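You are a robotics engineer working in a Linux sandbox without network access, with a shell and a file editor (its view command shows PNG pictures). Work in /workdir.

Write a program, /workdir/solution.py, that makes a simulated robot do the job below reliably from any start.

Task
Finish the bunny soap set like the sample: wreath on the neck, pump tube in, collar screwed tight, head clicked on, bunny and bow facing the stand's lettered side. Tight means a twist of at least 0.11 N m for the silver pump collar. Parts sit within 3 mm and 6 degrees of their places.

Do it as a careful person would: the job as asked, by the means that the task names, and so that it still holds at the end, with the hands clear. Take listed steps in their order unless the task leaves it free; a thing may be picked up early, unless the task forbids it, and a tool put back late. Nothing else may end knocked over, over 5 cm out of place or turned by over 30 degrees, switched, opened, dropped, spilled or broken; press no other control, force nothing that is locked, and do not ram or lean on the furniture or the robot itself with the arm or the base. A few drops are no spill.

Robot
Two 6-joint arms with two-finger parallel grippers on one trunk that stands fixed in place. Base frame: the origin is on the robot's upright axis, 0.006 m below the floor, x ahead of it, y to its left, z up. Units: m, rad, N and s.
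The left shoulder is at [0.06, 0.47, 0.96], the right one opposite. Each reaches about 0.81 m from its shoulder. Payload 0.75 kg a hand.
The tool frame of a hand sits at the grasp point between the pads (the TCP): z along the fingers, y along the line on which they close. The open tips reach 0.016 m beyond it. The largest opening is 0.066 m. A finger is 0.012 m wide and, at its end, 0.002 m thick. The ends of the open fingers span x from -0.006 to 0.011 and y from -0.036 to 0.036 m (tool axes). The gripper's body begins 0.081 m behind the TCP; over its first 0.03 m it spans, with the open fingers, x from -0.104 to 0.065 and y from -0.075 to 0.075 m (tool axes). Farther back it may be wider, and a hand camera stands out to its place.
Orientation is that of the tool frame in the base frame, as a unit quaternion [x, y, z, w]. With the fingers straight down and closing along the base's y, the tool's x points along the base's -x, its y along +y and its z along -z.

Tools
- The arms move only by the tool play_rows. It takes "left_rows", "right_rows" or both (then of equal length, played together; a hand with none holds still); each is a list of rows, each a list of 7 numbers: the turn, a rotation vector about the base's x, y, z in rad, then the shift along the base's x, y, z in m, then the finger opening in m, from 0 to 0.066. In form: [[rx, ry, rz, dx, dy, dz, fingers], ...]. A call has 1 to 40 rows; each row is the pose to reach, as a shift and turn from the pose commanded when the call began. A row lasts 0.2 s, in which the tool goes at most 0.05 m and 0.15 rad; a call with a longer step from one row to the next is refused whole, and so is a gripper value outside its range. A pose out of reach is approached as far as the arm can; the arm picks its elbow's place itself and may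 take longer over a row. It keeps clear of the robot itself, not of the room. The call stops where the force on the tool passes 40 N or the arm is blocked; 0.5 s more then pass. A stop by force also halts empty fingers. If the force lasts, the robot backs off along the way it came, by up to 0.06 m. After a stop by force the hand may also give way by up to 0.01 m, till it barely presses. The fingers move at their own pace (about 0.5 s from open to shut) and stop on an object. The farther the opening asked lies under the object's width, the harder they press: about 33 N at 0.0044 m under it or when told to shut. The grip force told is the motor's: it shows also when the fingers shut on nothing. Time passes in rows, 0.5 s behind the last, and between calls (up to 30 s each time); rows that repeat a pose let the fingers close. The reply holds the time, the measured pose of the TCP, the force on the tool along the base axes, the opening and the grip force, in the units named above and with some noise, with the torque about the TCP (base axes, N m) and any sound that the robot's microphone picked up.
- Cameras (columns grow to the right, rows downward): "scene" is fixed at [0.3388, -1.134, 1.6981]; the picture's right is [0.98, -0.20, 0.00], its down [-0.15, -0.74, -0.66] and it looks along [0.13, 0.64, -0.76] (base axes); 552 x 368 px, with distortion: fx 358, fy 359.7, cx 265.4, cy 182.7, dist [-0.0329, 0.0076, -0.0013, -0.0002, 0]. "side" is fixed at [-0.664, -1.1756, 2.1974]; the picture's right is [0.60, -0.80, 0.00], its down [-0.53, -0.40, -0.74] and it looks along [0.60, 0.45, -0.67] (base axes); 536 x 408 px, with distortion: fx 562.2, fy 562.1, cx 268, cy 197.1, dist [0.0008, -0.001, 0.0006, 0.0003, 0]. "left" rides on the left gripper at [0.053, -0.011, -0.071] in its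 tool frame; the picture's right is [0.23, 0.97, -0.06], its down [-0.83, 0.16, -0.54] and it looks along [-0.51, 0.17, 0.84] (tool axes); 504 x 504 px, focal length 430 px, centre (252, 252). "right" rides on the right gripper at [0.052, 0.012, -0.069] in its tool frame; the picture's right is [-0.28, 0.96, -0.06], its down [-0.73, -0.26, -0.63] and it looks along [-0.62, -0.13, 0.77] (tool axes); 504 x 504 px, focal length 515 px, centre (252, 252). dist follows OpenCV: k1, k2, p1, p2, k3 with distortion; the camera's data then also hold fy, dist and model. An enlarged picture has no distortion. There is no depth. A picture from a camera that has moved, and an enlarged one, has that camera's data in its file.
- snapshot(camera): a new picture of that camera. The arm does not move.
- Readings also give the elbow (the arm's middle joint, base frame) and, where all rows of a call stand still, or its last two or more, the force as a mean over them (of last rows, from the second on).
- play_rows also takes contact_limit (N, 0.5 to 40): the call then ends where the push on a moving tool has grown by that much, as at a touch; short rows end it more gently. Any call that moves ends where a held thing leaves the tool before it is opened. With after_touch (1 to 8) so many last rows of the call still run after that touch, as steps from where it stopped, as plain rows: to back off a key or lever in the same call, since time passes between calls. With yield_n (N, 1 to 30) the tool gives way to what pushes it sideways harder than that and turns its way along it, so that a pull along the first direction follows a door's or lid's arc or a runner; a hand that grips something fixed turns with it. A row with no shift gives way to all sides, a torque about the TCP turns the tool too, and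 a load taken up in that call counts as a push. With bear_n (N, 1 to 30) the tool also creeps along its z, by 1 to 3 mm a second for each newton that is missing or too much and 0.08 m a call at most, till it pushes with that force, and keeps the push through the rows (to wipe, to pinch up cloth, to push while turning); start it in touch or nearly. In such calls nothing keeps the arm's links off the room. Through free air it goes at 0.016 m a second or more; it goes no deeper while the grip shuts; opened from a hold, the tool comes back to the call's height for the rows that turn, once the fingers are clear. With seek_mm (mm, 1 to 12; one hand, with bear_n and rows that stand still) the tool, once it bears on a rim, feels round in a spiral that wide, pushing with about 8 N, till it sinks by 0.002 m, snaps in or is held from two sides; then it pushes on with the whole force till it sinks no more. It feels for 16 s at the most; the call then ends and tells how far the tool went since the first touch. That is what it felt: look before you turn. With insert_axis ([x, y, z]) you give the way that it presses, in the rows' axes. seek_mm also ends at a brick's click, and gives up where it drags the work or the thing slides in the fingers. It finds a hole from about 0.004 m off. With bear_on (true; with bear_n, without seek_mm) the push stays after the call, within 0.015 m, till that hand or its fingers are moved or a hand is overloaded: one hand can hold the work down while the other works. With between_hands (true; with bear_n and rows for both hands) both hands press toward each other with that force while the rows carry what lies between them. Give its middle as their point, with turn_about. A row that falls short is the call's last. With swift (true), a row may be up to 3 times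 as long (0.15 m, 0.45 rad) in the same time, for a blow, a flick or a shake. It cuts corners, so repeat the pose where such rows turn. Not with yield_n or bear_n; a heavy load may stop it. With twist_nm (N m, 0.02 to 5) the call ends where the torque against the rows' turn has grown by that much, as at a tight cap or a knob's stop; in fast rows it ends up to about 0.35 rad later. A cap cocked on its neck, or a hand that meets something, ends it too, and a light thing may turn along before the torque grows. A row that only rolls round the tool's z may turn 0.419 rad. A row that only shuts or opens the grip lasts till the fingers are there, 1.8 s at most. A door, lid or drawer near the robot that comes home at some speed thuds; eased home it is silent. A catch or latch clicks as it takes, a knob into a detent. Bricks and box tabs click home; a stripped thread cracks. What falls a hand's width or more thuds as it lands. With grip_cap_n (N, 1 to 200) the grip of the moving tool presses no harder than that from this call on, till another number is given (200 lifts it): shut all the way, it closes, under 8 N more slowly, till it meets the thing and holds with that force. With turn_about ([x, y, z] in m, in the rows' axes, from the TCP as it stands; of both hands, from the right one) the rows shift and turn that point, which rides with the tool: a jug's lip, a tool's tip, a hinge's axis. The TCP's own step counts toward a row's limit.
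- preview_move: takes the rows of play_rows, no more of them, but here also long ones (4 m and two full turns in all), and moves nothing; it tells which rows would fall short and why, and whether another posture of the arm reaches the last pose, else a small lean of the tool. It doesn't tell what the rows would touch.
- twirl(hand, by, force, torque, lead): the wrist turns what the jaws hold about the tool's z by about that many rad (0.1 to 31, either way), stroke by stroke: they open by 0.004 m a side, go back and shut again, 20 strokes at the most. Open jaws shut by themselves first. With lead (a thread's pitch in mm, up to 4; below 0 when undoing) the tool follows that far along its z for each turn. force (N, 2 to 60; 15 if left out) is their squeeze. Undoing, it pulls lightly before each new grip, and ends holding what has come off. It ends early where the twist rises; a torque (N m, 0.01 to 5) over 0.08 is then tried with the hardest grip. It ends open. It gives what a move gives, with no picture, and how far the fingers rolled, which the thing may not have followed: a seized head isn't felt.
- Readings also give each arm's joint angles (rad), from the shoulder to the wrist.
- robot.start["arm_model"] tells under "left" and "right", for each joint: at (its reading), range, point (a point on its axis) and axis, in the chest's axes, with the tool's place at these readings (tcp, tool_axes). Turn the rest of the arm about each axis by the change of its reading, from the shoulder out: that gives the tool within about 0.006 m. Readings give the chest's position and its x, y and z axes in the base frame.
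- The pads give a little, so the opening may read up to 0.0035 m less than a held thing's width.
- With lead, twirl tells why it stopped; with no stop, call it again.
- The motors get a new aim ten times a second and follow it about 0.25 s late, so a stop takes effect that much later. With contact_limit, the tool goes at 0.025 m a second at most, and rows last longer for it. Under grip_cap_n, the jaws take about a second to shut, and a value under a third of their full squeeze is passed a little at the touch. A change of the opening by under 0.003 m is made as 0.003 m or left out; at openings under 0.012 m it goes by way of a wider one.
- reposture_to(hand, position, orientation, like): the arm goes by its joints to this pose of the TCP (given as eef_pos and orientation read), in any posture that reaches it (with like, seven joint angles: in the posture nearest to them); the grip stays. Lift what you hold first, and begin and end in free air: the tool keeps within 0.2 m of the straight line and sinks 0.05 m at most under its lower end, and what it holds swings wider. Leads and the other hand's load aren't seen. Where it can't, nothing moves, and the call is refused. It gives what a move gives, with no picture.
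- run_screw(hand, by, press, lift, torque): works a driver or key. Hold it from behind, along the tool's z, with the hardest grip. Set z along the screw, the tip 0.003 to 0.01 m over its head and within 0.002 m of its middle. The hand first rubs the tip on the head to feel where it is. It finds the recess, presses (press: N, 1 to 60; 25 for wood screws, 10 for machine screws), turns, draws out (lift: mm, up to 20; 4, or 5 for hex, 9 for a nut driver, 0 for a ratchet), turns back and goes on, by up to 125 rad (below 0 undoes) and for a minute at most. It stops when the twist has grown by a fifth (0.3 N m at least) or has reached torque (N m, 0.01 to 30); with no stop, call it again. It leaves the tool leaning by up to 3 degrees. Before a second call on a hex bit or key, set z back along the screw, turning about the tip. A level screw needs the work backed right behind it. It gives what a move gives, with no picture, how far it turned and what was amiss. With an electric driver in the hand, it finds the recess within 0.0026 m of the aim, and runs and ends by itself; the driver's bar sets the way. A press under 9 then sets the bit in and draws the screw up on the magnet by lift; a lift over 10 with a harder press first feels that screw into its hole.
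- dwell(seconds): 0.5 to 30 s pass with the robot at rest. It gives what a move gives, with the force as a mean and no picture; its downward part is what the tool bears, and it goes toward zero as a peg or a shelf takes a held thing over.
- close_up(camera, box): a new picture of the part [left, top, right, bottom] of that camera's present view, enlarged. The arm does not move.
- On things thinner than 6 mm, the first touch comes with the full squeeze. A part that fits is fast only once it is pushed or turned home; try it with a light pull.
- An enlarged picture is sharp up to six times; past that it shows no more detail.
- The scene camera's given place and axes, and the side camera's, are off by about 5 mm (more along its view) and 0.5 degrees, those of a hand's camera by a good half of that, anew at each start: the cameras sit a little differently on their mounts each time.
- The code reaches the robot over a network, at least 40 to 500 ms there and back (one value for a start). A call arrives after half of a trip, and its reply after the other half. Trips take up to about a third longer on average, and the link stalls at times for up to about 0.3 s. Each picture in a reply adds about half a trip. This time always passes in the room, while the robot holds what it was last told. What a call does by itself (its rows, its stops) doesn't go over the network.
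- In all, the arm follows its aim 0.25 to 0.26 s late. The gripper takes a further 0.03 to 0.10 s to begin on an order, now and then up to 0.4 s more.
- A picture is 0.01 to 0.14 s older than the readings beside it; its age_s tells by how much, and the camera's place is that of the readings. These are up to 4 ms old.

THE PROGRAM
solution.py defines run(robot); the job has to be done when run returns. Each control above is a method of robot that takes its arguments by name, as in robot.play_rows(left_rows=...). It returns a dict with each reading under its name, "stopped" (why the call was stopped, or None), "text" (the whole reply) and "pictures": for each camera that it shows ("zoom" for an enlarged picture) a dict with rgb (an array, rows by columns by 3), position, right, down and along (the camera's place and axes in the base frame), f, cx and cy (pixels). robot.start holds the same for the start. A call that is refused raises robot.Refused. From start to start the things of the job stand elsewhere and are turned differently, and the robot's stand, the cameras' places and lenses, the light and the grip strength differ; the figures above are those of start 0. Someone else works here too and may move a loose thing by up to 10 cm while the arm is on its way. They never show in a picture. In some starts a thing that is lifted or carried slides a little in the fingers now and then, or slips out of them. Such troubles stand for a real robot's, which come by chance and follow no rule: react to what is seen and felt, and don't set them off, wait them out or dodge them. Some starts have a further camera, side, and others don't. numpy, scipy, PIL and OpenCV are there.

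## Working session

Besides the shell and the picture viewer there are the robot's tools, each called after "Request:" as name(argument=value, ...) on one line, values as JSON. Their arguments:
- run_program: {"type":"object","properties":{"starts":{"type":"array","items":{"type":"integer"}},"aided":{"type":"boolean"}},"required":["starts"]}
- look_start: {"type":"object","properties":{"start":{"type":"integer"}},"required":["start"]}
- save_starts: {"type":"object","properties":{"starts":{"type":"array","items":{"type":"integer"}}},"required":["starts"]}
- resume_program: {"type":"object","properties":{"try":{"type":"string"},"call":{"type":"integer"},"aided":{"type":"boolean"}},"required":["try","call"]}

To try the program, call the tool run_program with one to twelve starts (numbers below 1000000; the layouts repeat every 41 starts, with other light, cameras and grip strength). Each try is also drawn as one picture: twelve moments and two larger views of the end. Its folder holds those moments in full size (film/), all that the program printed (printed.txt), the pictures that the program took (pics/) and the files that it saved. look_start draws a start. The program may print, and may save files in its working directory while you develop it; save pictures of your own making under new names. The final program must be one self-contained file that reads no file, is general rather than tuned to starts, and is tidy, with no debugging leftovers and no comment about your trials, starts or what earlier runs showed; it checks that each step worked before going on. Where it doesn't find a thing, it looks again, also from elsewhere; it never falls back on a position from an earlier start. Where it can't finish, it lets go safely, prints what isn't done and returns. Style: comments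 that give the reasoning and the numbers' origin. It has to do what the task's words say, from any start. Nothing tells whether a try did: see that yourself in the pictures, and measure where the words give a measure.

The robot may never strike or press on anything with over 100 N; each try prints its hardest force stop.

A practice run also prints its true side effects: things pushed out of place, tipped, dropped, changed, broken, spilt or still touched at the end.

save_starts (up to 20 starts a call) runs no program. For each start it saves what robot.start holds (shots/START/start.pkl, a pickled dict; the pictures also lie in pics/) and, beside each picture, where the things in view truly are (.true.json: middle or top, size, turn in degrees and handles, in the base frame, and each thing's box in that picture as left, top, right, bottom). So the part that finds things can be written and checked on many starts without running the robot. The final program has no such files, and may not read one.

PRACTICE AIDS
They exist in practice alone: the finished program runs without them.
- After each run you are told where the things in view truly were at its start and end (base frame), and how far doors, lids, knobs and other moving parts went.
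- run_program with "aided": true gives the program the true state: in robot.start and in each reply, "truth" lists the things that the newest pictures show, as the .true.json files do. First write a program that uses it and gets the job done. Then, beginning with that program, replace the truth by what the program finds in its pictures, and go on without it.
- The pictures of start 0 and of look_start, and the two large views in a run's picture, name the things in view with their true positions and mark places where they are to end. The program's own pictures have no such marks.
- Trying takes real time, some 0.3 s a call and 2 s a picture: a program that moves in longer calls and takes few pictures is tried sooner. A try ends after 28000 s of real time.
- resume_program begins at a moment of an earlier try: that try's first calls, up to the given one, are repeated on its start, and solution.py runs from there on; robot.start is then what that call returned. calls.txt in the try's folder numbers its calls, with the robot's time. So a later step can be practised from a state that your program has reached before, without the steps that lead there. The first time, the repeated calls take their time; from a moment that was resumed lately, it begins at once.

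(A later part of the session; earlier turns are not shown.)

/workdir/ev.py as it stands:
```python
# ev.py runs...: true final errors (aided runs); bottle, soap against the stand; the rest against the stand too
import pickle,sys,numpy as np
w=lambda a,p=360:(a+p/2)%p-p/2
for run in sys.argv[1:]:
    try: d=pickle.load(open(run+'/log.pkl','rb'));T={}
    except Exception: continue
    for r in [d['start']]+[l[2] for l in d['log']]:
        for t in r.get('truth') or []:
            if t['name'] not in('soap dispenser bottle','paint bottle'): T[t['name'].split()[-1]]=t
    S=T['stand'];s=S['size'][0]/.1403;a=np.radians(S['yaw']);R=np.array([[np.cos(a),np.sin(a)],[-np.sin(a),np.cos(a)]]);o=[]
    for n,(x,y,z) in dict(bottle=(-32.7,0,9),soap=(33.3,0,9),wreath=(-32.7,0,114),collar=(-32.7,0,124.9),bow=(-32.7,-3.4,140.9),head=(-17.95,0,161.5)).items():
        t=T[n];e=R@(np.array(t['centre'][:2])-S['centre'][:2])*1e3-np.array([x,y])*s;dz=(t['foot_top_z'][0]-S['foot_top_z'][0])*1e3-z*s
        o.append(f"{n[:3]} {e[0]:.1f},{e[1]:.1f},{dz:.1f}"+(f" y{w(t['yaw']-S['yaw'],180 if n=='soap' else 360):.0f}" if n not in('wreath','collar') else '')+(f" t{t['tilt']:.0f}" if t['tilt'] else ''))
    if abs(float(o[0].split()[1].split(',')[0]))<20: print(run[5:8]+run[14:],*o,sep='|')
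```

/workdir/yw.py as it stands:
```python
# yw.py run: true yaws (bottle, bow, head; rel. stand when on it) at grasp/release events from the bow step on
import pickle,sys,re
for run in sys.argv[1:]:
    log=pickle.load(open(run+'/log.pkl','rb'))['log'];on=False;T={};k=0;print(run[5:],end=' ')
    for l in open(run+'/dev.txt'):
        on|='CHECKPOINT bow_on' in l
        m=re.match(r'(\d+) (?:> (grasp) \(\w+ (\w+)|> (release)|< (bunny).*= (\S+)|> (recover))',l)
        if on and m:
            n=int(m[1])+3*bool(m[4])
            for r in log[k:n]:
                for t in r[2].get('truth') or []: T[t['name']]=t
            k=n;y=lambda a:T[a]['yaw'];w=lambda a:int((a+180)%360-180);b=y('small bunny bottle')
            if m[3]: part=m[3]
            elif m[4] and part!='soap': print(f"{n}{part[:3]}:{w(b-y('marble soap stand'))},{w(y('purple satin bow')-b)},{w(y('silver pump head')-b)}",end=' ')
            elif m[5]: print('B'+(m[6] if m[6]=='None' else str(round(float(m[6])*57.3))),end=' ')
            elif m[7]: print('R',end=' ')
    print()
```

Request:
run_program(starts=[164,165,166,167,168,169,170,172], aided=true)

```text
start 164: the program ran to its end; ended at 911 s after 600 calls; force stops 0; side effects: none; picture: runs/039_start164/film.png
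truly, at the start (base frame, m): marble soap stand middle [0.512, 0.01, 0.773], turned -104.0 degrees; small bunny bottle middle [0.54, 0.134, 0.824], turned 108.0 degrees; paper rose wreath middle [0.468, 0.151, 0.771], turned -148.0 degrees; white pump tube middle [0.507, 0.276, 0.842], turned 143.0 degrees; purple satin bow middle [0.383, -0.092, 0.771], turned -163.0 degrees; oval guest soap middle [0.418, -0.035, 0.775], turned 36.0 degrees; silver pump collar middle [0.402, 0.157, 0.773], turned -159.0 degrees; silver pump head middle [0.346, -0.249, 0.774], turned 128.0 degrees; tall pump holder middle [0.507, 0.276, 0.821], turned -107.0 degrees; sample soap set middle [0.464, -0.21, 0.859], turned -97.0 degrees; sealed sequin box middle [0.632, 0.303, 0.781], turned -96.0 degrees; black plastic tray middle [0.632, 0.303, 0.771], turned -96.0 degrees; scalloped paper plate middle [0.704, 0.127, 0.811], turned -70.0 degrees; wrapped napkin pack middle [0.735, 0.137, 0.812], turned -69.0 degrees; paint bottle middle [0.733, 0.408, 0.954], turned -12.0 degrees; glitter jar lid middle [0.602, 0.531, 0.874], turned -45.0 degrees
truly, at the end (base frame, m): marble soap stand middle [0.512, 0.01, 0.773], turned -104.0 degrees; small bunny bottle middle [0.52, 0.039, 0.833], turned -104.0 degrees; paper rose wreath middle [0.519, 0.039, 0.876], turned -56.0 degrees; white pump tube middle [0.52, 0.039, 0.856], turned -152.0 degrees; purple satin bow middle [0.516, 0.04, 0.902], turned -103.0 degrees; oval guest soap middle [0.504, -0.02, 0.783], turned 75.0 degrees; silver pump collar middle [0.52, 0.039, 0.889], turned 138.0 degrees; silver pump head middle [0.516, 0.026, 0.924], turned -105.0 degrees; sample soap set middle [0.464, -0.21, 0.859], turned -97.0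 degrees; tall pump holder middle [0.507, 0.276, 0.821], turned -107.0 degrees; flat paintbrush middle [0.647, -0.218, 0.769], turned 27.0 degrees; scalloped paper plate middle [0.704, 0.127, 0.811], turned -70.0 degrees; glitter jar lid middle [0.602, 0.531, 0.874], turned -45.0 degrees; wrapped napkin pack middle [0.735, 0.137, 0.812], turned -69.0 degrees; gel pen cap middle [0.765, 0.083, 0.771], turned 89.0 degrees; glitter jar middle [0.602, 0.531, 0.821], turned -45.0 degrees
head on: the head is not to be seen where it should be
The soap set is finished.

start 165: the program ran to its end; ended at 915 s after 535 calls; force stops 0; side effects: none; picture: runs/039_start165/film.png
truly, at the start (base frame, m): marble soap stand middle [0.479, 0.028, 0.776], turned -75.0 degrees; small bunny bottle middle [0.453, 0.182, 0.83], turned 12.0 degrees; paper rose wreath middle [0.339, 0.148, 0.773], turned -119.0 degrees; white pump tube middle [0.414, 0.298, 0.849], turned -40.0 degrees; purple satin bow middle [0.326, 0.071, 0.774], turned 126.0 degrees; oval guest soap middle [0.35, -0.027, 0.778], turned -68.0 degrees; silver pump collar middle [0.329, -0.245, 0.776], turned 47.0 degrees; silver pump head middle [0.33, -0.142, 0.777], turned -97.0 degrees; tall pump holder middle [0.414, 0.298, 0.827], turned -75.0 degrees; sample soap set middle [0.425, -0.195, 0.868], turned -71.0 degrees; scalloped paper plate middle [0.639, 0.172, 0.817], turned -66.0 degrees; wrapped napkin pack middle [0.666, 0.182, 0.814], turned -65.0 degrees; sealed sequin box middle [0.591, 0.366, 0.783], turned -101.0 degrees; black plastic tray middle [0.591, 0.366, 0.773], turned -101.0 degrees; glitter jar lid middle [0.445, 0.521, 0.879], turned -34.0 degrees; marble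 paperweight middle [0.695, 0.216, 0.792], turned -90.0 degrees
truly, at the end (base frame, m): marble soap stand middle [0.479, 0.028, 0.776], turned -75.0 degrees; small bunny bottle middle [0.471, 0.061, 0.839], turned -75.0 degrees; paper rose wreath middle [0.472, 0.061, 0.886], turned -16.0 degrees; white pump tube middle [0.471, 0.06, 0.864], turned 128.0 degrees; purple satin bow middle [0.468, 0.059, 0.913], turned -72.0 degrees; oval guest soap middle [0.487, -0.003, 0.787], turned -74.0 degrees; silver pump collar middle [0.471, 0.061, 0.899], turned -2.0 degrees; silver pump head middle [0.474, 0.046, 0.937], turned -76.0 degrees; sample soap set middle [0.425, -0.195, 0.868], turned -71.0 degrees; tall pump holder middle [0.414, 0.298, 0.827], turned -75.0 degrees; glitter jar lid middle [0.445, 0.521, 0.879], turned -34.0 degrees; glitter jar middle [0.445, 0.521, 0.825], turned -34.0 degrees; paint bottle cap middle [0.626, 0.503, 1.001], turned -29.0 degrees; paint bottle middle [0.626, 0.503, 0.957], turned -29.0 degrees; scalloped paper plate middle [0.639, 0.172, 0.817], turned -66.0 degrees; paint bottle cap middle [0.679, 0.49, 1.001], turned 8.0 degrees
truly, parts that move: white craft case lid turns from 0 (shut) to 105 (open) degrees: -0 at the start, -0 to -0 on the way, -0 at the end
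The soap set is finished.

start 166: the program ran to its end; ended at 784 s after 540 calls; force stops 0; side effects: none; picture: runs/039_start166/film.png
truly, at the start (base frame, m): marble soap stand middle [0.43, 0.099, 0.767], turned 177.0 degrees; small bunny bottle middle [0.276, 0.285, 0.824], turned -85.0 degrees; paper rose wreath middle [0.31, 0.168, 0.764], turned -133.0 degrees; white pump tube middle [0.388, 0.273, 0.844], turned 82.0 degrees; purple satin bow middle [0.297, -0.001, 0.765], turned 52.0 degrees; oval guest soap middle [0.313, -0.071, 0.769], turned 108.0 degrees; silver pump collar middle [0.333, -0.173, 0.767], turned -158.0 degrees; silver pump head middle [0.325, 0.05, 0.768], turned -77.0 degrees; sample soap set middle [0.422, -0.071, 0.863], turned -87.0 degrees; tall pump holder middle [0.388, 0.273, 0.821], turned -74.0 degrees; scalloped paper plate middle [0.571, 0.294, 0.807], turned -62.0 degrees; flat paintbrush middle [0.58, -0.013, 0.763], turned -12.0 degrees; sealed sequin box middle [0.478, 0.454, 0.774], turned -54.0 degrees; black plastic tray middle [0.478, 0.454, 0.764], turned -54.0 degrees; paint bottle middle [0.52, 0.592, 0.947], turned -12.0 degrees; paint bottle cap middle [0.574, 0.595, 0.992], turned 25.0 degrees
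truly, at the end (base frame, m): marble soap stand middle [0.43, 0.099, 0.767], turned 177.0 degrees; small bunny bottle middle [0.465, 0.097, 0.834], turned 178.0 degrees; paper rose wreath middle [0.465, 0.097, 0.882], turned 178.0 degrees; white pump tube middle [0.464, 0.097, 0.859], turned -26.0 degrees; purple satin bow middle [0.464, 0.101, 0.911], turned 180.0 degrees; oval guest soap middle [0.396, 0.1, 0.778], turned -2.0 degrees; silver pump collar middle [0.465, 0.097, 0.896], turned 46.0 degrees; silver pump head middle [0.449, 0.098, 0.936], turned 178.0 degrees; sample soap set middle [0.422, -0.071, 0.863], turned -87.0 degrees; tall pump holder middle [0.388, 0.273, 0.821], turned -74.0 degrees; paint bottle middle [0.52, 0.592, 0.947], turned -12.0 degrees; flat paintbrush middle [0.58, -0.013, 0.763], turned -12.0 degrees; sealed sequin box middle [0.478, 0.454, 0.774], turned -54.0 degrees; black plastic tray middle [0.478, 0.454, 0.764], turned -54.0 degrees; paint bottle cap middle [0.574, 0.595, 0.992], turned 25.0 degrees; scalloped paper plate middle [0.571, 0.294, 0.807], turned -62.0 degrees
The soap set is finished.

start 167: the program ran to its end; ended at 739 s after 535 calls; force stops 0; side effects: none; picture: runs/039_start167/film.png
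truly, at the start (base frame, m): marble soap stand middle [0.428, 0.045, 0.77], turned 160.0 degrees; small bunny bottle middle [0.494, 0.203, 0.821], turned -44.0 degrees; paper rose wreath middle [0.327, -0.047, 0.768], turned 179.0 degrees; white pump tube middle [0.372, 0.276, 0.839], turned -128.0 degrees; purple satin bow middle [0.323, 0.037, 0.769], turned 113.0 degrees; oval guest soap middle [0.407, 0.154, 0.772], turned 71.0 degrees; silver pump collar middle [0.484, 0.142, 0.77], turned -121.0 degrees; silver pump head middle [0.314, 0.157, 0.771], turned -130.0 degrees; tall pump holder middle [0.372, 0.276, 0.819], turned -90.0 degrees; sample soap set middle [0.436, -0.108, 0.856], turned -96.0 degrees; scalloped paper plate middle [0.635, 0.202, 0.812], turned -72.0 degrees; wrapped napkin pack middle [0.662, 0.209, 0.809], turned -71.0 degrees; sealed sequin box middle [0.524, 0.416, 0.778], turned -40.0 degrees; flat paintbrush middle [0.6, -0.102, 0.767], turned -12.0 degrees; black plastic tray middle [0.524, 0.416, 0.769], turned -40.0 degrees; paint bottle cap middle [0.659, 0.46, 0.996], turned -21.0 degrees
truly, at the end (base frame, m): marble soap stand middle [0.428, 0.045, 0.77], turned 160.0 degrees; small bunny bottle middle [0.457, 0.034, 0.83], turned 160.0 degrees; paper rose wreath middle [0.457, 0.033, 0.873], turned -26.0 degrees; white pump tube middle [0.457, 0.033, 0.852], turned 94.0 degrees; purple satin bow middle [0.458, 0.036, 0.899], turned 161.0 degrees; oval guest soap middle [0.399, 0.056, 0.781], turned -20.0 degrees; silver pump collar middle [0.457, 0.034, 0.885], turned -144.0 degrees; silver pump head middle [0.444, 0.038, 0.92], turned 160.0 degrees; tall pump holder middle [0.372, 0.276, 0.819], turned -90.0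 degrees; sample soap set middle [0.436, -0.108, 0.856], turned -96.0 degrees; scalloped paper plate middle [0.635, 0.202, 0.812], turned -72.0 degrees; wrapped napkin pack middle [0.662, 0.209, 0.809], turned -71.0 degrees; sealed sequin box middle [0.524, 0.416, 0.778], turned -40.0 degrees; black plastic tray middle [0.524, 0.416, 0.769], turned -40.0 degrees; flat paintbrush middle [0.6, -0.102, 0.767], turned -12.0 degrees; paint bottle middle [0.659, 0.46, 0.952], turned -21.0 degrees
The soap set is finished.

start 168: the program ran to its end; ended at 994 s after 649 calls; force stops 0; side effects: none; picture: runs/039_start168/film.png
truly, at the start (base frame, m): marble soap stand middle [0.507, 0.114, 0.766], turned -21.0 degrees; small bunny bottle middle [0.367, 0.227, 0.824], turned -58.0 degrees; paper rose wreath middle [0.285, 0.253, 0.763], turned -26.0 degrees; white pump tube middle [0.361, 0.394, 0.843], turned -2.0 degrees; purple satin bow middle [0.357, 0.024, 0.764], turned -58.0 degrees; oval guest soap middle [0.35, -0.057, 0.768], turned 9.0 degrees; silver pump collar middle [0.316, 0.182, 0.766], turned -88.0 degrees; silver pump head middle [0.341, 0.112, 0.767], turned -85.0 degrees; tall pump holder middle [0.361, 0.394, 0.821], turned -94.0 degrees; sample soap set middle [0.442, -0.094, 0.864], turned -87.0 degrees; sealed sequin box middle [0.515, 0.45, 0.774], turned -124.0 degrees; glitter jar lid middle [0.389, 0.628, 0.869], turned -116.0 degrees; black plastic tray middle [0.515, 0.45, 0.763], turned -124.0 degrees; scalloped paper plate middle [0.612, 0.291, 0.805], turned -61.0 degrees; glitter jar middle [0.389, 0.628, 0.815], turned -116.0 degrees; wrapped napkin pack middle [0.638, 0.304, 0.804], turned -60.0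 degrees
truly, at the end (base frame, m): marble soap stand middle [0.508, 0.112, 0.766], turned -22.0 degrees; small bunny bottle middle [0.475, 0.125, 0.834], turned -20.0 degrees; paper rose wreath middle [0.475, 0.125, 0.883], turned 10.0 degrees; white pump tube middle [0.475, 0.125, 0.859], turned -158.0 degrees; purple satin bow middle [0.474, 0.121, 0.912], turned -23.0 degrees; oval guest soap middle [0.541, 0.1, 0.778], turned -21.0 degrees; silver pump collar middle [0.475, 0.125, 0.897], turned 130.0 degrees; silver pump head middle [0.489, 0.119, 0.937], turned -22.0 degrees; tall pump holder middle [0.361, 0.394, 0.821], turned -94.0 degrees; scalloped paper plate middle [0.612, 0.291, 0.805], turned -61.0 degrees; wrapped napkin pack middle [0.638, 0.304, 0.804], turned -60.0 degrees; sample soap set middle [0.442, -0.094, 0.864], turned -87.0 degrees; sealed sequin box middle [0.515, 0.45, 0.774], turned -124.0 degrees; black plastic tray middle [0.515, 0.45, 0.763], turned -124.0 degrees; gel pen cap middle [0.677, 0.26, 0.763], turned 98.0 degrees; marble paperweight middle [0.665, 0.34, 0.782], turned -85.0 degrees
bow on: the fingers did not get round the bow
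bow on: the fingers did not get round the bow
soap on the stand: the soap sticks short of its place
The soap set is finished.

start 169: the program ran to its end; ended at 926 s after 614 calls; force stops 0; side effects: none; picture: runs/039_start169/film.png
truly, at the start (base frame, m): marble soap stand middle [0.486, -0.007, 0.777], turned -113.0 degrees; small bunny bottle middle [0.447, 0.151, 0.837], turned -74.0 degrees; paper rose wreath middle [0.375, -0.051, 0.775], turned -85.0 degrees; white pump tube middle [0.408, 0.25, 0.857], turned 108.0 degrees; purple satin bow middle [0.396, 0.058, 0.776], turned 104.0 degrees; oval guest soap middle [0.517, 0.126, 0.779], turned -102.0 degrees; silver pump collar middle [0.337, 0.073, 0.777], turned 73.0 degrees; silver pump head middle [0.33, -0.218, 0.778], turned 134.0 degrees; sample soap set middle [0.445, -0.19, 0.877], turned -97.0 degrees; tall pump holder middle [0.408, 0.25, 0.833], turned -100.0 degrees; flat paintbrush middle [0.586, -0.278, 0.772], turned -45.0 degrees; glitter jar lid middle [0.509, 0.466, 0.893], turned -49.0 degrees; sealed sequin box middle [0.547, 0.341, 0.783], turned -79.0 degrees; black plastic tray middle [0.547, 0.341, 0.774], turned -79.0 degrees
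truly, at the end (base frame, m): marble soap stand middle [0.486, -0.007, 0.777], turned -113.0 degrees; small bunny bottle middle [0.499, 0.026, 0.846], turned -113.0 degrees; paper rose wreath middle [0.5, 0.026, 0.896], turned -26.0 degrees; white pump tube middle [0.499, 0.026, 0.873], turned 66.0 degrees; purple satin bow middle [0.496, 0.027, 0.927], turned -112.0 degrees; oval guest soap middle [0.472, -0.041, 0.789], turned -113.0 degrees; silver pump collar middle [0.499, 0.026, 0.911], turned -57.0 degrees; silver pump head middle [0.493, 0.011, 0.952], turned -114.0 degrees; tall pump holder middle [0.408, 0.25, 0.833], turned -100.0 degrees; scalloped paper plate middle [0.666, 0.098, 0.817], turned -72.0 degrees; sample soap set middle [0.445, -0.19, 0.877], turned -97.0 degrees; wrapped napkin pack middle [0.694, 0.106, 0.815], turned -71.0 degrees; sealed sequin box middle [0.547, 0.341, 0.783], turned -79.0 degrees; black plastic tray middle [0.547, 0.341, 0.774], turned -79.0 degrees; marble paperweight middle [0.726, 0.136, 0.791], turned -96.0 degrees; gel pen cap middle [0.722, 0.05, 0.774], turned 87.0 degrees
The soap set is finished.

start 170: the program ran to its end; ended at 880 s after 633 calls; force stops 0; side effects: none; picture: runs/039_start170/film.png
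truly, at the start (base frame, m): marble soap stand middle [0.5, 0.062, 0.769], turned -80.0 degrees; small bunny bottle middle [0.405, 0.314, 0.824], turned -57.0 degrees; paper rose wreath middle [0.376, 0.058, 0.767], turned 175.0 degrees; white pump tube middle [0.477, 0.224, 0.843], turned -69.0 degrees; purple satin bow middle [0.369, 0.141, 0.768], turned 0.0 degrees; oval guest soap middle [0.383, -0.02, 0.771], turned 59.0 degrees; silver pump collar middle [0.416, -0.202, 0.769], turned -165.0 degrees; silver pump head middle [0.357, -0.115, 0.77], turned -133.0 degrees; tall pump holder middle [0.477, 0.224, 0.821], turned -99.0 degrees; sample soap set middle [0.496, -0.154, 0.862], turned -89.0 degrees; glitter jar lid middle [0.476, 0.505, 0.871], turned -49.0 degrees
truly, at the end (base frame, m): marble soap stand middle [0.501, 0.062, 0.769], turned -80.0 degrees; small bunny bottle middle [0.495, 0.093, 0.833], turned -81.0 degrees; paper rose wreath middle [0.494, 0.093, 0.88], turned 150.0 degrees; white pump tube middle [0.494, 0.093, 0.858], turned 146.0 degrees; purple satin bow middle [0.491, 0.093, 0.908], turned -82.0 degrees; oval guest soap middle [0.506, 0.03, 0.78], turned -79.0 degrees; silver pump collar middle [0.495, 0.093, 0.893], turned 165.0 degrees; silver pump head middle [0.497, 0.079, 0.931], turned -79.0 degrees; sample soap set middle [0.496, -0.154, 0.862], turned -89.0 degrees; glitter jar lid middle [0.476, 0.505, 0.871], turned -49.0 degrees; tall pump holder middle [0.477, 0.224, 0.821], turned -99.0 degrees; glitter jar middle [0.476, 0.505, 0.818], turned -49.0 degrees; paint bottle cap middle [0.626, 0.51, 0.995], turned -6.0 degrees; paint bottle middle [0.626, 0.51, 0.95], turned -6.0 degrees; scalloped paper plate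 middle [0.663, 0.209, 0.812], turned -64.0 degrees; flat paintbrush middle [0.702, -0.091, 0.766], turned -13.0 degrees
The soap set is finished.

start 172: the program ran to its end; ended at 888 s after 595 calls; force stops 0; side effects: none; picture: runs/039_start172/film.png
truly, at the start (base frame, m): marble soap stand middle [0.456, 0.016, 0.765], turned -101.0 degrees; small bunny bottle middle [0.481, 0.127, 0.818], turned -74.0 degrees; paper rose wreath middle [0.381, 0.193, 0.763], turned -108.0 degrees; white pump tube middle [0.443, 0.285, 0.835], turned 116.0 degrees; purple satin bow middle [0.37, -0.038, 0.764], turned 115.0 degrees; oval guest soap middle [0.369, -0.233, 0.767], turned 5.0 degrees; silver pump collar middle [0.337, 0.098, 0.765], turned -69.0 degrees; silver pump head middle [0.338, -0.154, 0.766], turned 136.0 degrees; tall pump holder middle [0.443, 0.285, 0.815], turned -87.0 degrees; sample soap set middle [0.496, -0.149, 0.854], turned -89.0 degrees; glitter jar lid middle [0.516, 0.497, 0.883], turned -137.0 degrees; sealed sequin box middle [0.561, 0.372, 0.773], turned -129.0 degrees; glitter jar middle [0.516, 0.497, 0.822], turned -137.0 degrees; black plastic tray middle [0.561, 0.372, 0.763], turned -129.0 degrees; paint bottle cap middle [0.663, 0.497, 0.991], turned -18.0 degrees; paint bottle middle [0.663, 0.497, 0.947], turned -18.0 degrees
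truly, at the end (base frame, m): marble soap stand middle [0.456, 0.016, 0.765], turned -101.0 degrees; small bunny bottle middle [0.462, 0.048, 0.826], turned -101.0 degrees; paper rose wreath middle [0.463, 0.049, 0.871], turned 18.0 degrees; white pump tube middle [0.462, 0.048, 0.85], turned -91.0 degrees; purple satin bow middle [0.459, 0.049, 0.897], turned -101.0 degrees; oval guest soap middle [0.45, -0.015, 0.776], turned -101.0 degrees; silver pump collar middle [0.462, 0.048, 0.884], turned 166.0 degrees; silver pump head middle [0.459, 0.034, 0.919], turned -102.0 degrees; tall pump holder middle [0.443, 0.285, 0.815], turned -87.0 degrees; sample soap set middle [0.496, -0.149, 0.854], turned -89.0 degrees; scalloped paper plate middle [0.678, 0.17, 0.806], turned -66.0 degrees; sealed sequin box middle [0.561, 0.372, 0.773], turned -129.0 degrees; black plastic tray middle [0.561, 0.372, 0.763], turned -129.0 degrees; wrapped napkin pack middle [0.707, 0.18, 0.805], turned -65.0 degrees; glitter jar lid middle [0.516, 0.497, 0.883], turned -137.0 degrees; glitter jar middle [0.516, 0.497, 0.822], turned -137.0 degrees
head on: the head is not to be seen where it should be
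The soap set is finished.
```

```bash
cd /workdir; python3 ev.py runs/039_*; python3 yw.py runs/039_* 2>&1 | tail -20; grep -n "recover\|choose" runs/039_start168/dev.txt | grep -v "> choose" | cut -c1-170
```

```text
039164|bot 0.5,0.7,0.6 y0|soa -0.0,-0.5,0.6 y-1|wre 0.7,-0.2,-0.4|col 0.5,0.7,-0.6|bow 0.5,-0.2,-0.6 y1|hea 0.3,0.0,-0.8 y-1 t1
039165|bot -1.5,0.8,0.1 y0|soa -1.0,-0.3,0.1 y1|wre -1.3,1.8,-0.9|col -1.5,0.8,-0.7|bow -0.4,0.8,-0.6 y3|hea -0.9,-0.2,-0.0 y-1 t1
039166|bot -1.0,0.2,0.6 y1|soa -0.6,0.8,0.6 y1|wre -1.0,0.2,0.4|col -1.0,0.2,0.0|bow 0.2,-0.2,0.4 y3|hea -0.3,0.0,-0.1 y1
039167|bot -0.7,0.4,-0.3 y0|soa 0.2,-0.4,-0.3 y0|wre -1.1,1.4,-0.6|col -0.7,0.4,-0.7|bow -1.0,1.3,-0.6 y1|hea -0.8,1.1,-0.6 y0
039168|bot -1.0,-0.3,0.5 y2|soa -0.0,1.2,0.5 y1|wre -1.0,-0.3,-0.3|col -1.0,-0.3,-0.8|bow -0.4,-0.8,-0.6 y-1|hea -1.3,-0.6,-0.4 y0
039169|bot -0.3,-0.9,-0.7 y0|soa 0.9,0.4,-0.7 y0|wre -0.7,-0.0,-0.7|col -0.3,-0.9,-1.4|bow -0.0,-0.4,-0.6 y1|hea 0.0,-0.6,-0.8 y-1 t1
039170|bot 1.1,-0.5,0.0 y-1|soa -0.8,-0.6,0.0 y1|wre 0.9,-1.5,-0.8|col 1.1,-0.5,-0.6|bow 0.4,-1.1,-0.6 y-2|hea 0.5,-1.0,-0.2 y1 t2
039172|bot -1.3,-0.2,-0.6 y0|soa -0.2,0.0,-0.6 y0|wre -2.5,0.6,-1.9|col -1.3,-0.2,-1.3|bow -1.7,-0.1,-1.6 y0|hea -1.1,-0.5,-1.2 y-1
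039_start164 BNone B107 B1 304bow:-90,-61,-38 341bow:-90,1,-38 B0 375hea:-90,1,-31 R B0 451hea:-90,1,-1 B0 568bot:0,1,-1 B0 R 
039_start165 BNone BNone B8 B0 340bow:83,1,-105 B0 386hea:83,1,-2 B2 505bot:0,3,-1 B0 R 
039_start166 B-86 B-1 349bow:142,0,-36 B0 396hea:142,1,-1 B0 509bot:1,2,0 B0 R 
039_start167 BNone BNone B-46 B0 352bow:-130,1,-160 B0 399hea:-130,1,0 B-2 503bot:0,1,0 B-2 R 
039_start168 B-62 B-1 R B0 R B0 405bow:-38,-3,-26 B2 448hea:-37,-3,-2 R B1 602bot:2,-3,-2 B2 R 
039_start169 B-76 B1 322bow:40,1,-153 B-1 356hea:40,1,-17 397hea:40,1,-1 450bot:23,1,-1 479bot:40,0,-1 B0 573bot:0,1,-1 B0 R 
039_start170 BNone BNone BNone B-58 B0 392bow:159,1,148 B1 433hea:159,0,2 B0 599bot:-1,-1,2 B-2 R 
039_start172 B-73 B0 285bow:25,-43,-148 324bow:25,-1,-148 B0 R B0 386hea:25,-1,-119 428hea:25,-1,-2 B0 553bot:0,0,-1 B-1 R 
100:79 < choose (wreath bottle None) = (left/h15/p12/t30/c3.0 bottle)
169:114 < choose (tube bottle None) = (left/h135/p0/t165/c4.4 bottle)
268:166 < choose (collar bottle None) = (left/h0/p24/t0/c4.8 bottle)
545:307 < choose (bow bottle None) = (left/h270/p0/t0/c10.7 bottle)
564:318 > recover (the fingers did not get round the bow)
582:327 < choose (bow bottle None) = (left/h270/p12/t0/c11.5 bottle)
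604:341 > recover (the fingers did not get round the bow)
622:350 < choose (bow bottle None) = (left/h90/p0/t0/c11.6 bottle)
769:413 < choose (head bottle None) = (left/h345/p-12/t0/c0.8 bottle)
904:473 < choose (soap stand None) = (left/h180/p-24/t0/c5.3 stand)
960:507 > recover (the soap sticks short of its place)
965:511 < choose (soap stand left/h180/p-24/t0/c5.3) = (left/h180/p-24/t0/c6.3 stand)
1067:557 < choose (bottle stand None) = (left/h345/p12/t0/c0.2 stand)
1326:640 > recover (None)
```

```bash
cd /workdir && sed -n 545,565p runs/039_start168/dev.txt | cut -c1-220; echo; sed -n 583,605p runs/039_start168/dev.txt | cut -c1-220; echo; sed -n 623,650p runs/039_start168/dev.txt | cut -c1-220
```

```text
307 < choose (bow bottle None) = (left/h270/p0/t0/c10.7 bottle)
307 > grasp (left bow left/h270/p0/t0/c10.7)
308 . l [302.6 198.1 875.5] F 1 -3 -3 T -0.03 o 31.0 0  
309 . l [358.5  33.1 809.7] F -5 7 2 T 0.0 o 31.0 0  
310 . l [359.   29.8 812.5] F -5 7 1 T 0.04 o 31.0 0  
311 fit bow 0.80 chi 7 0.1d 2.1mm
311 fit bow 0.80 chi 0 0.2d 2.4mm
312 . l [358.1  31.  797.2] F -4 6 2 T 0.03 o 31.0 0  
313 . l [360.7  28.6 793.7] F -3 4 2 T -0.04 o 31.0 0  
314 fit bow 0.76 chi 1 0.0d 0.6mm
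314 fit bow 0.76 chi 0 0.1d 0.7mm
315 . l [360.3  29.  791.9] F 3 -2 2 T 0.0 o 31.0 0  
315 trim 1.0 1 0.6 q3 1.15
316 . l [359.9  29.4 787.1] F -4 7 2 T 0.02 o 31.0 0  
316 step 0.4 2.2
317 . l [361.7  27.2 785.2] F -1 3 7 T -0.02 o 31.0 0  
317 step 2.8 5.2
318 . l [361.7  27.1 785.2] F -4 6 1 T 0.02 o 31.0 0  
318 < sink ([360.7  23.  776.5]) = 0.01108
318 > recover (the fingers did not get round the bow)
319 . r [ 327.5 -361.6 1057.8] F -5 -1 -4 T 0.03 o 65.9 0  

327 > grasp (left bow left/h270/p12/t0/c11.5)
328 . l [301.5 196.4 873.3] F -1 2 1 T -0.04 o 31.0 0  
329 . l [361.9  30.6 808.6] F -6 7 1 T 0.06 o 31.0 0  
330 . l [360.8  29.  814.3] F -4 5 1 T -0.03 o 31.0 0  
331 fit bow 0.77 chi 2 0.1d 0.8mm
331 fit bow 0.77 chi 0 0.2d 1.2mm
332 . l [363.6  26.7 807.3] F -1 0 2 T -0.01 o 31.0 0  
333 . l [361.6  29.6 795.4] F -1 1 2 T 0.05 o 31.0 0  
334 fit bow 0.75 chi 0 0.0d 0.3mm
334 fit bow 0.75 chi 0 0.1d 0.4mm
335 . l [362.1  30.1 793.9] F 0 0 1 T -0.03 o 31.0 0  
336 . l [362.6  29.1 793.5] F 0 1 2 T -0.06 o 31.0 0  
337 . l [361.8  27.4 794.2] F 0 1 2 T -0.06 o 31.0 0  
338 . l [362.3  28.2 793.9] F -1 2 1 T 0.09 o 31.0 0  
338 trim 1.7 4 0.1 q3 1.12
339 . l [363.5  26.6 789.2] F -6 7 1 T 0.01 o 31.0 0  
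339 step 2.0 2.2
340 . l [364.5  25.9 788.9] F 3 -4 14 T -0.09 o 31.4 1  
340 step 3.3 6.8
341 . l [363.9  26.8 788.6] F -5 7 3 T 0.01 o 31.0 0  
341 < sink ([362.6  24.1 778.3]) = 0.01041
341 > recover (the fingers did not get round the bow)
342 . l [ 364.9   28.1 1020.9] F -7 9 -3 T 0.03 o 31.0 0  

350 > grasp (left bow left/h90/p0/t0/c11.6)
351 . l [302.4 198.7 873. ] F -1 -1 2 T -0.01 o 31.0 0  
352 . l [364.5  33.8 806.5] F -6 7 1 T -0.03 o 31.0 0  
353 . l [362.3  31.9 807.9] F 8 -9 -3 T -0.05 o 31.0 0  
354 fit bow 0.85 chi 14 0.2d 3.1mm
354 fit bow 0.85 chi 1 0.2d 3.2mm
355 . l [363.9  35.8 799. ] F 4 -7 0 T -0.01 o 31.0 0  
356 . l [365.   33.6 799. ] F 0 -1 3 T 0.01 o 31.0 0  
357 fit bow 0.85 chi 0 0.1d 0.1mm
357 fit bow 0.85 chi 0 0.1d 0.2mm
358 . l [364.8  36.1 797.9] F -3 4 2 T 0.0 o 31.0 0  
359 . l [364.7  36.1 797.7] F 1 -1 2 T -0.05 o 31.0 0  
360 . l [363.2  35.  797.8] F -4 5 1 T 0.01 o 31.0 0  
361 . l [363.3  34.5 797.4] F -6 6 1 T 0.04 o 31.0 0  
361 trim 1.8 4 0.8 q3 1.15
362 . l [363.5  34.  792.5] F -2 2 2 T 0.02 o 31.0 0  
362 step 1.0 2.1
363 . l [364.3  34.4 786.6] F 0 -2 3 T 0.02 o 31.0 0  
363 step 0.7 1.2
364 . l [365.1  33.2 779.2] F -5 8 0 T -0.06 o 31.0 0  
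364 step 2.0 -0.5
365 . l [363.9  34.9 775.5] F 4 -5 8 T -0.03 o 30.7 0  
365 step 0.1 1.1
366 . l [363.8  34.9 775.5] F 0 -1 7 T -0.02 o 30.7 0  
366 < sink ([365.   28.5 776.9]) = 0.001083
367 . l [364.   34.5 775.5] F 4 -4 5 T -0.07 o 24.3 8 {'grip_cap_n': 6} 
368 . l [364.   34.5 775.5] F 4 -4 6 T -0.03 o 24.3 8 {'grip_cap_n': 8} 
369 . l [364.1  34.6 821.8] F 2 -1 -3 T -0.01 o 24.3 8  
```

```bash
cd /workdir && sed -n 904,1010p runs/039_start168/dev.txt | cut -c1-200; cat tr.py
```

```text
473 < choose (soap stand None) = (left/h180/p-24/t0/c5.3 stand)
473 > grasp (left soap left/h180/p-24/t0/c5.3)
474 . l [313.7 272.6 986.1] F 0 0 -1 T 0.04 o 44.3 0  
475 . l [350.2 -43.5 810. ] F -5 11 2 T -0.04 o 44.3 0  
476 . l [347.3 -46.3 812.4] F -5 10 1 T -0.05 o 44.3 0  
477 fit soap 0.87 chi 4 0.1d 1.7mm
477 fit soap 0.87 chi 0 0.2d 1.8mm
478 . l [347.3 -48.7 800.9] F -1 5 2 T 0.03 o 44.3 0  
479 . l [347.3 -48.6 794.7] F 0 0 2 T 0.07 o 44.3 0  
480 fit soap 0.91 chi 0 0.1d 0.2mm
480 fit soap 0.91 chi 0 0.2d 0.2mm
480 trim 0.8 0 0.8 q3 0.80
481 . l [347.  -46.6 784.9] F 1 0 2 T 0.08 o 44.3 0  
481 step 1.5 -2.9
482 . l [346.1 -45.3 774.2] F -4 10 2 T 0.0 o 44.3 0  
482 step 2.8 -3.8
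482 < sink ([345.1 -58.6 784.5]) = -0.003085
483 . l [346.2 -46.8 774.4] F 2 -5 2 T 0.06 o 37.0 5 {'grip_cap_n': 6} 
484 . l [344.1 -46.  802.5] F 0 -1 -4 T -0.05 o 37.0 5  
485 fit soap 0.85 chi 0 1.0d 0.4mm
485 fit soap 0.85 chi 0 1.2d 0.4mm
485 > place (left soap stand 0)
486 . l [343.6 -45.5 830.8] F 1 -1 -4 T -0.03 o 37.0 5  
487 . l [535.7 112.9 838. ] F -7 6 0 T -0.03 o 37.0 6  
488 . l [535.6 115.9 821.2] F 1 0 2 T 0.03 o 37.0 5  
489 fit soap 0.86 chi 0 0.3d 0.1mm
489 fit soap 0.86 chi 0 0.4d 0.2mm
490 fit stand 0.75 chi 8 0.7d 1.9mm
490 fit stand 0.77 chi 3 0.9d 2.3mm
491 . l [534.6 114.8 801. ] F -3 4 2 T 0.01 o 37.0 5  
492 . l [535.3 113.7 798.4] F -6 5 2 T -0.04 o 37.0 5  
493 fit soap 0.84 chi 0 0.1d 0.0mm
493 fit soap 0.85 chi 0 0.1d 0.0mm
494 fit stand 0.73 chi 1 0.5d 0.2mm
494 fit stand 0.74 chi 2 0.8d 0.2mm
495 . l [535.8 113.1 798.7] F -4 2 1 T 0.01 o 37.0 5  
496 . l [534.9 112.6 796.8] F -7 5 0 T -0.04 o 37.0 6  
497 . l [536.7 114.2 796.9] F 0 1 1 T 0.0 o 37.0 6  
498 . l [535.5 116.1 796.2] F -6 4 1 T 0.02 o 37.0 5  
499 . l [535.9 115.5 797.3] F -7 4 0 T 0.01 o 37.0 5  
500 . l [536.8 113.5 798.2] F -3 2 2 T 0.02 o 37.0 5  
500 trim 1.1 6 1.6 q3 1.23
501 . l [536.2 115.2 791.9] F 1 0 3 T 0.06 o 37.0 5  
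501 step 0.3 0.7
502 . l [536.5 115.1 787.9] F -2 1 4 T 0.07 o 37.0 5  
502 step 0.6 3.0
503 . l [536.9 114.4 787.6] F -4 4 7 T 0.05 o 36.8 5  
503 step 1.1 3.2
504 . l [537.  114.4 787.4] F -4 4 12 T -0.01 o 36.8 5  
504 step 1.2 3.0
505 . l [536.9 114.3 787.6] F -4 3 3 T 0.0 o 36.8 4  
505 < sink ([535.  106.2 791.3]) = 0.002981
506 . l [537.4 114.3 787.4] F 0 -1 9 T 0.07 o 36.8 5  
506 step 1.7 3.0
507 . l [537.4 114.3 787.5] F -2 1 6 T -0.04 o 36.8 5  
507 < sink ([535.  106.2 791.3]) = 0.003048
507 > recover (the soap sticks short of its place)
508 . l [ 540.4  109.3 1050.1] F -9 7 -4 T 0.0 o 37.0 5  
509 . l [ 314.   325.9 1105.6] F 6 -2 2 T -0.04 o 37.0 5  
510 . l [ 320.3  361.2 1125. ] F 4 -1 3 T -0.09 o 37.0 6  
511 . l [ 328.2  356.5 1132.7] F -2 1 -4 T 0.09 o 37.0 6  
511 < choose (soap stand left/h180/p-24/t0/c5.3) = (left/h180/p-24/t0/c6.3 stand)
511 > place (left soap stand 0)
512 . l [466.3 190.  920.6] F 3 -2 1 T 0.09 o 37.0 5  
513 . l [532.4 112.3 822.1] F -6 6 1 T -0.01 o 37.0 5  
514 . l [535.2 114.2 821.3] F -7 5 0 T 0.02 o 37.0 5  
515 fit soap 0.86 chi 0 0.5d 0.1mm
515 fit soap 0.86 chi 0 0.7d 0.1mm
516 fit stand 0.76 chi 4 0.7d 0.3mm
516 fit stand 0.77 chi 3 1.0d 0.4mm
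517 . l [536.  113.4 804.7] F -6 4 1 T 0.04 o 37.0 4  
518 . l [535.8 113.9 798.7] F 0 0 2 T 0.01 o 37.0 6  
519 fit soap 0.86 chi 0 0.2d 0.0mm
519 fit soap 0.86 chi 0 0.4d 0.1mm
520 fit stand 0.71 chi 1 0.4d 0.2mm
520 fit stand 0.72 chi 1 0.6d 0.2mm
521 . l [535.6 114.1 798.3] F 1 -1 2 T 0.0 o 37.0 6  
522 . l [535.4 115.4 795.7] F 3 0 1 T 0.03 o 37.0 5  
523 . l [536.9 115.9 796.2] F 1 0 2 T 0.01 o 37.0 5  
524 . l [536.7 115.7 796.2] F 1 -2 1 T -0.05 o 37.0 5  
525 . l [536.4 115.7 796.1] F -2 2 2 T 0.0 o 37.0 5  
526 . l [536.6 115.6 796.2] F -1 0 1 T 0.0 o 37.0 5  
526 trim 0.4 6 1.1 q3 1.24
527 . l [536.2 114.3 792. ] F -5 4 1 T 0.07 o 37.0 5  
527 step 0.2 2.7
528 . l [537.4 113.4 787.8] F -9 8 4 T -0.06 o 36.8 6  
528 step 1.5 2.7
529 . l [538.2 113.6 787.3] F 0 1 11 T -0.02 o 36.8 5  
529 step 2.3 2.7
530 . l [538.1 113.5 787.3] F 1 -2 6 T 0.06 o 36.6 4  
530 < sink ([535.4 105.8 791.5]) = 0.00272
531 . l [537.7 113.9 787.6] F -2 3 4 T -0.02 o 36.8 5  
531 step 1.7 3.1
532 . l [537.8 113.8 787.4] F 3 -1 8 T 0.0 o 36.6 5  
532 step 1.7 2.8
533 . l [537.8 113.7 787.3] F -2 2 8 T -0.05 o 36.6 4  
533 step 1.9 2.7
534 . l [537.7 113.9 787.4] F -2 2 8 T -0.11 o 36.6 5  
534 step 1.6 2.8
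535 . l [537.6 113.9 787.5] F 4 -1 8 T -0.04 o 36.6 4  
535 step 1.5 2.8
536 . l [537.6 113.8 787.3] F 0 1 11 T -0.08 o 36.6 4  
536 step 1.6 2.7
537 . l [537.6 113.7 787.5] F -1 2 2 T 0.0 o 36.8 5  
537 < sink ([535.4 105.8 791.5]) = 0.002692
537 > release (left stand)
538 . l [539.  115.6 787.8] F -2 3 2 T -0.04 o 44.6 0  
# tr.py run from to names...: true poses whenever they change
import pickle,sys,numpy as np
d=pickle.load(open(sys.argv[1]+'/log.pkl','rb'));T={}
for k,r in enumerate([d['start']]+[l[2] for l in d['log']]):
    for t in r.get('truth') or []:
        n=t['name'].split()[-1]
        if t['name'] in('soap dispenser bottle','paint bottle') or n not in sys.argv[4:]: continue
        v=np.r_[np.array(t['centre'][:2])*1e3,t['foot_top_z'][0]*1e3,t['yaw'],t['tilt']]
        if n not in T or abs(v-T[n]).max()>1.5:
            T[n]=v
            if int(sys.argv[2])<=k<=int(sys.argv[3]): print(k,n,*v.round().astype(int),end='; ')
print()
```

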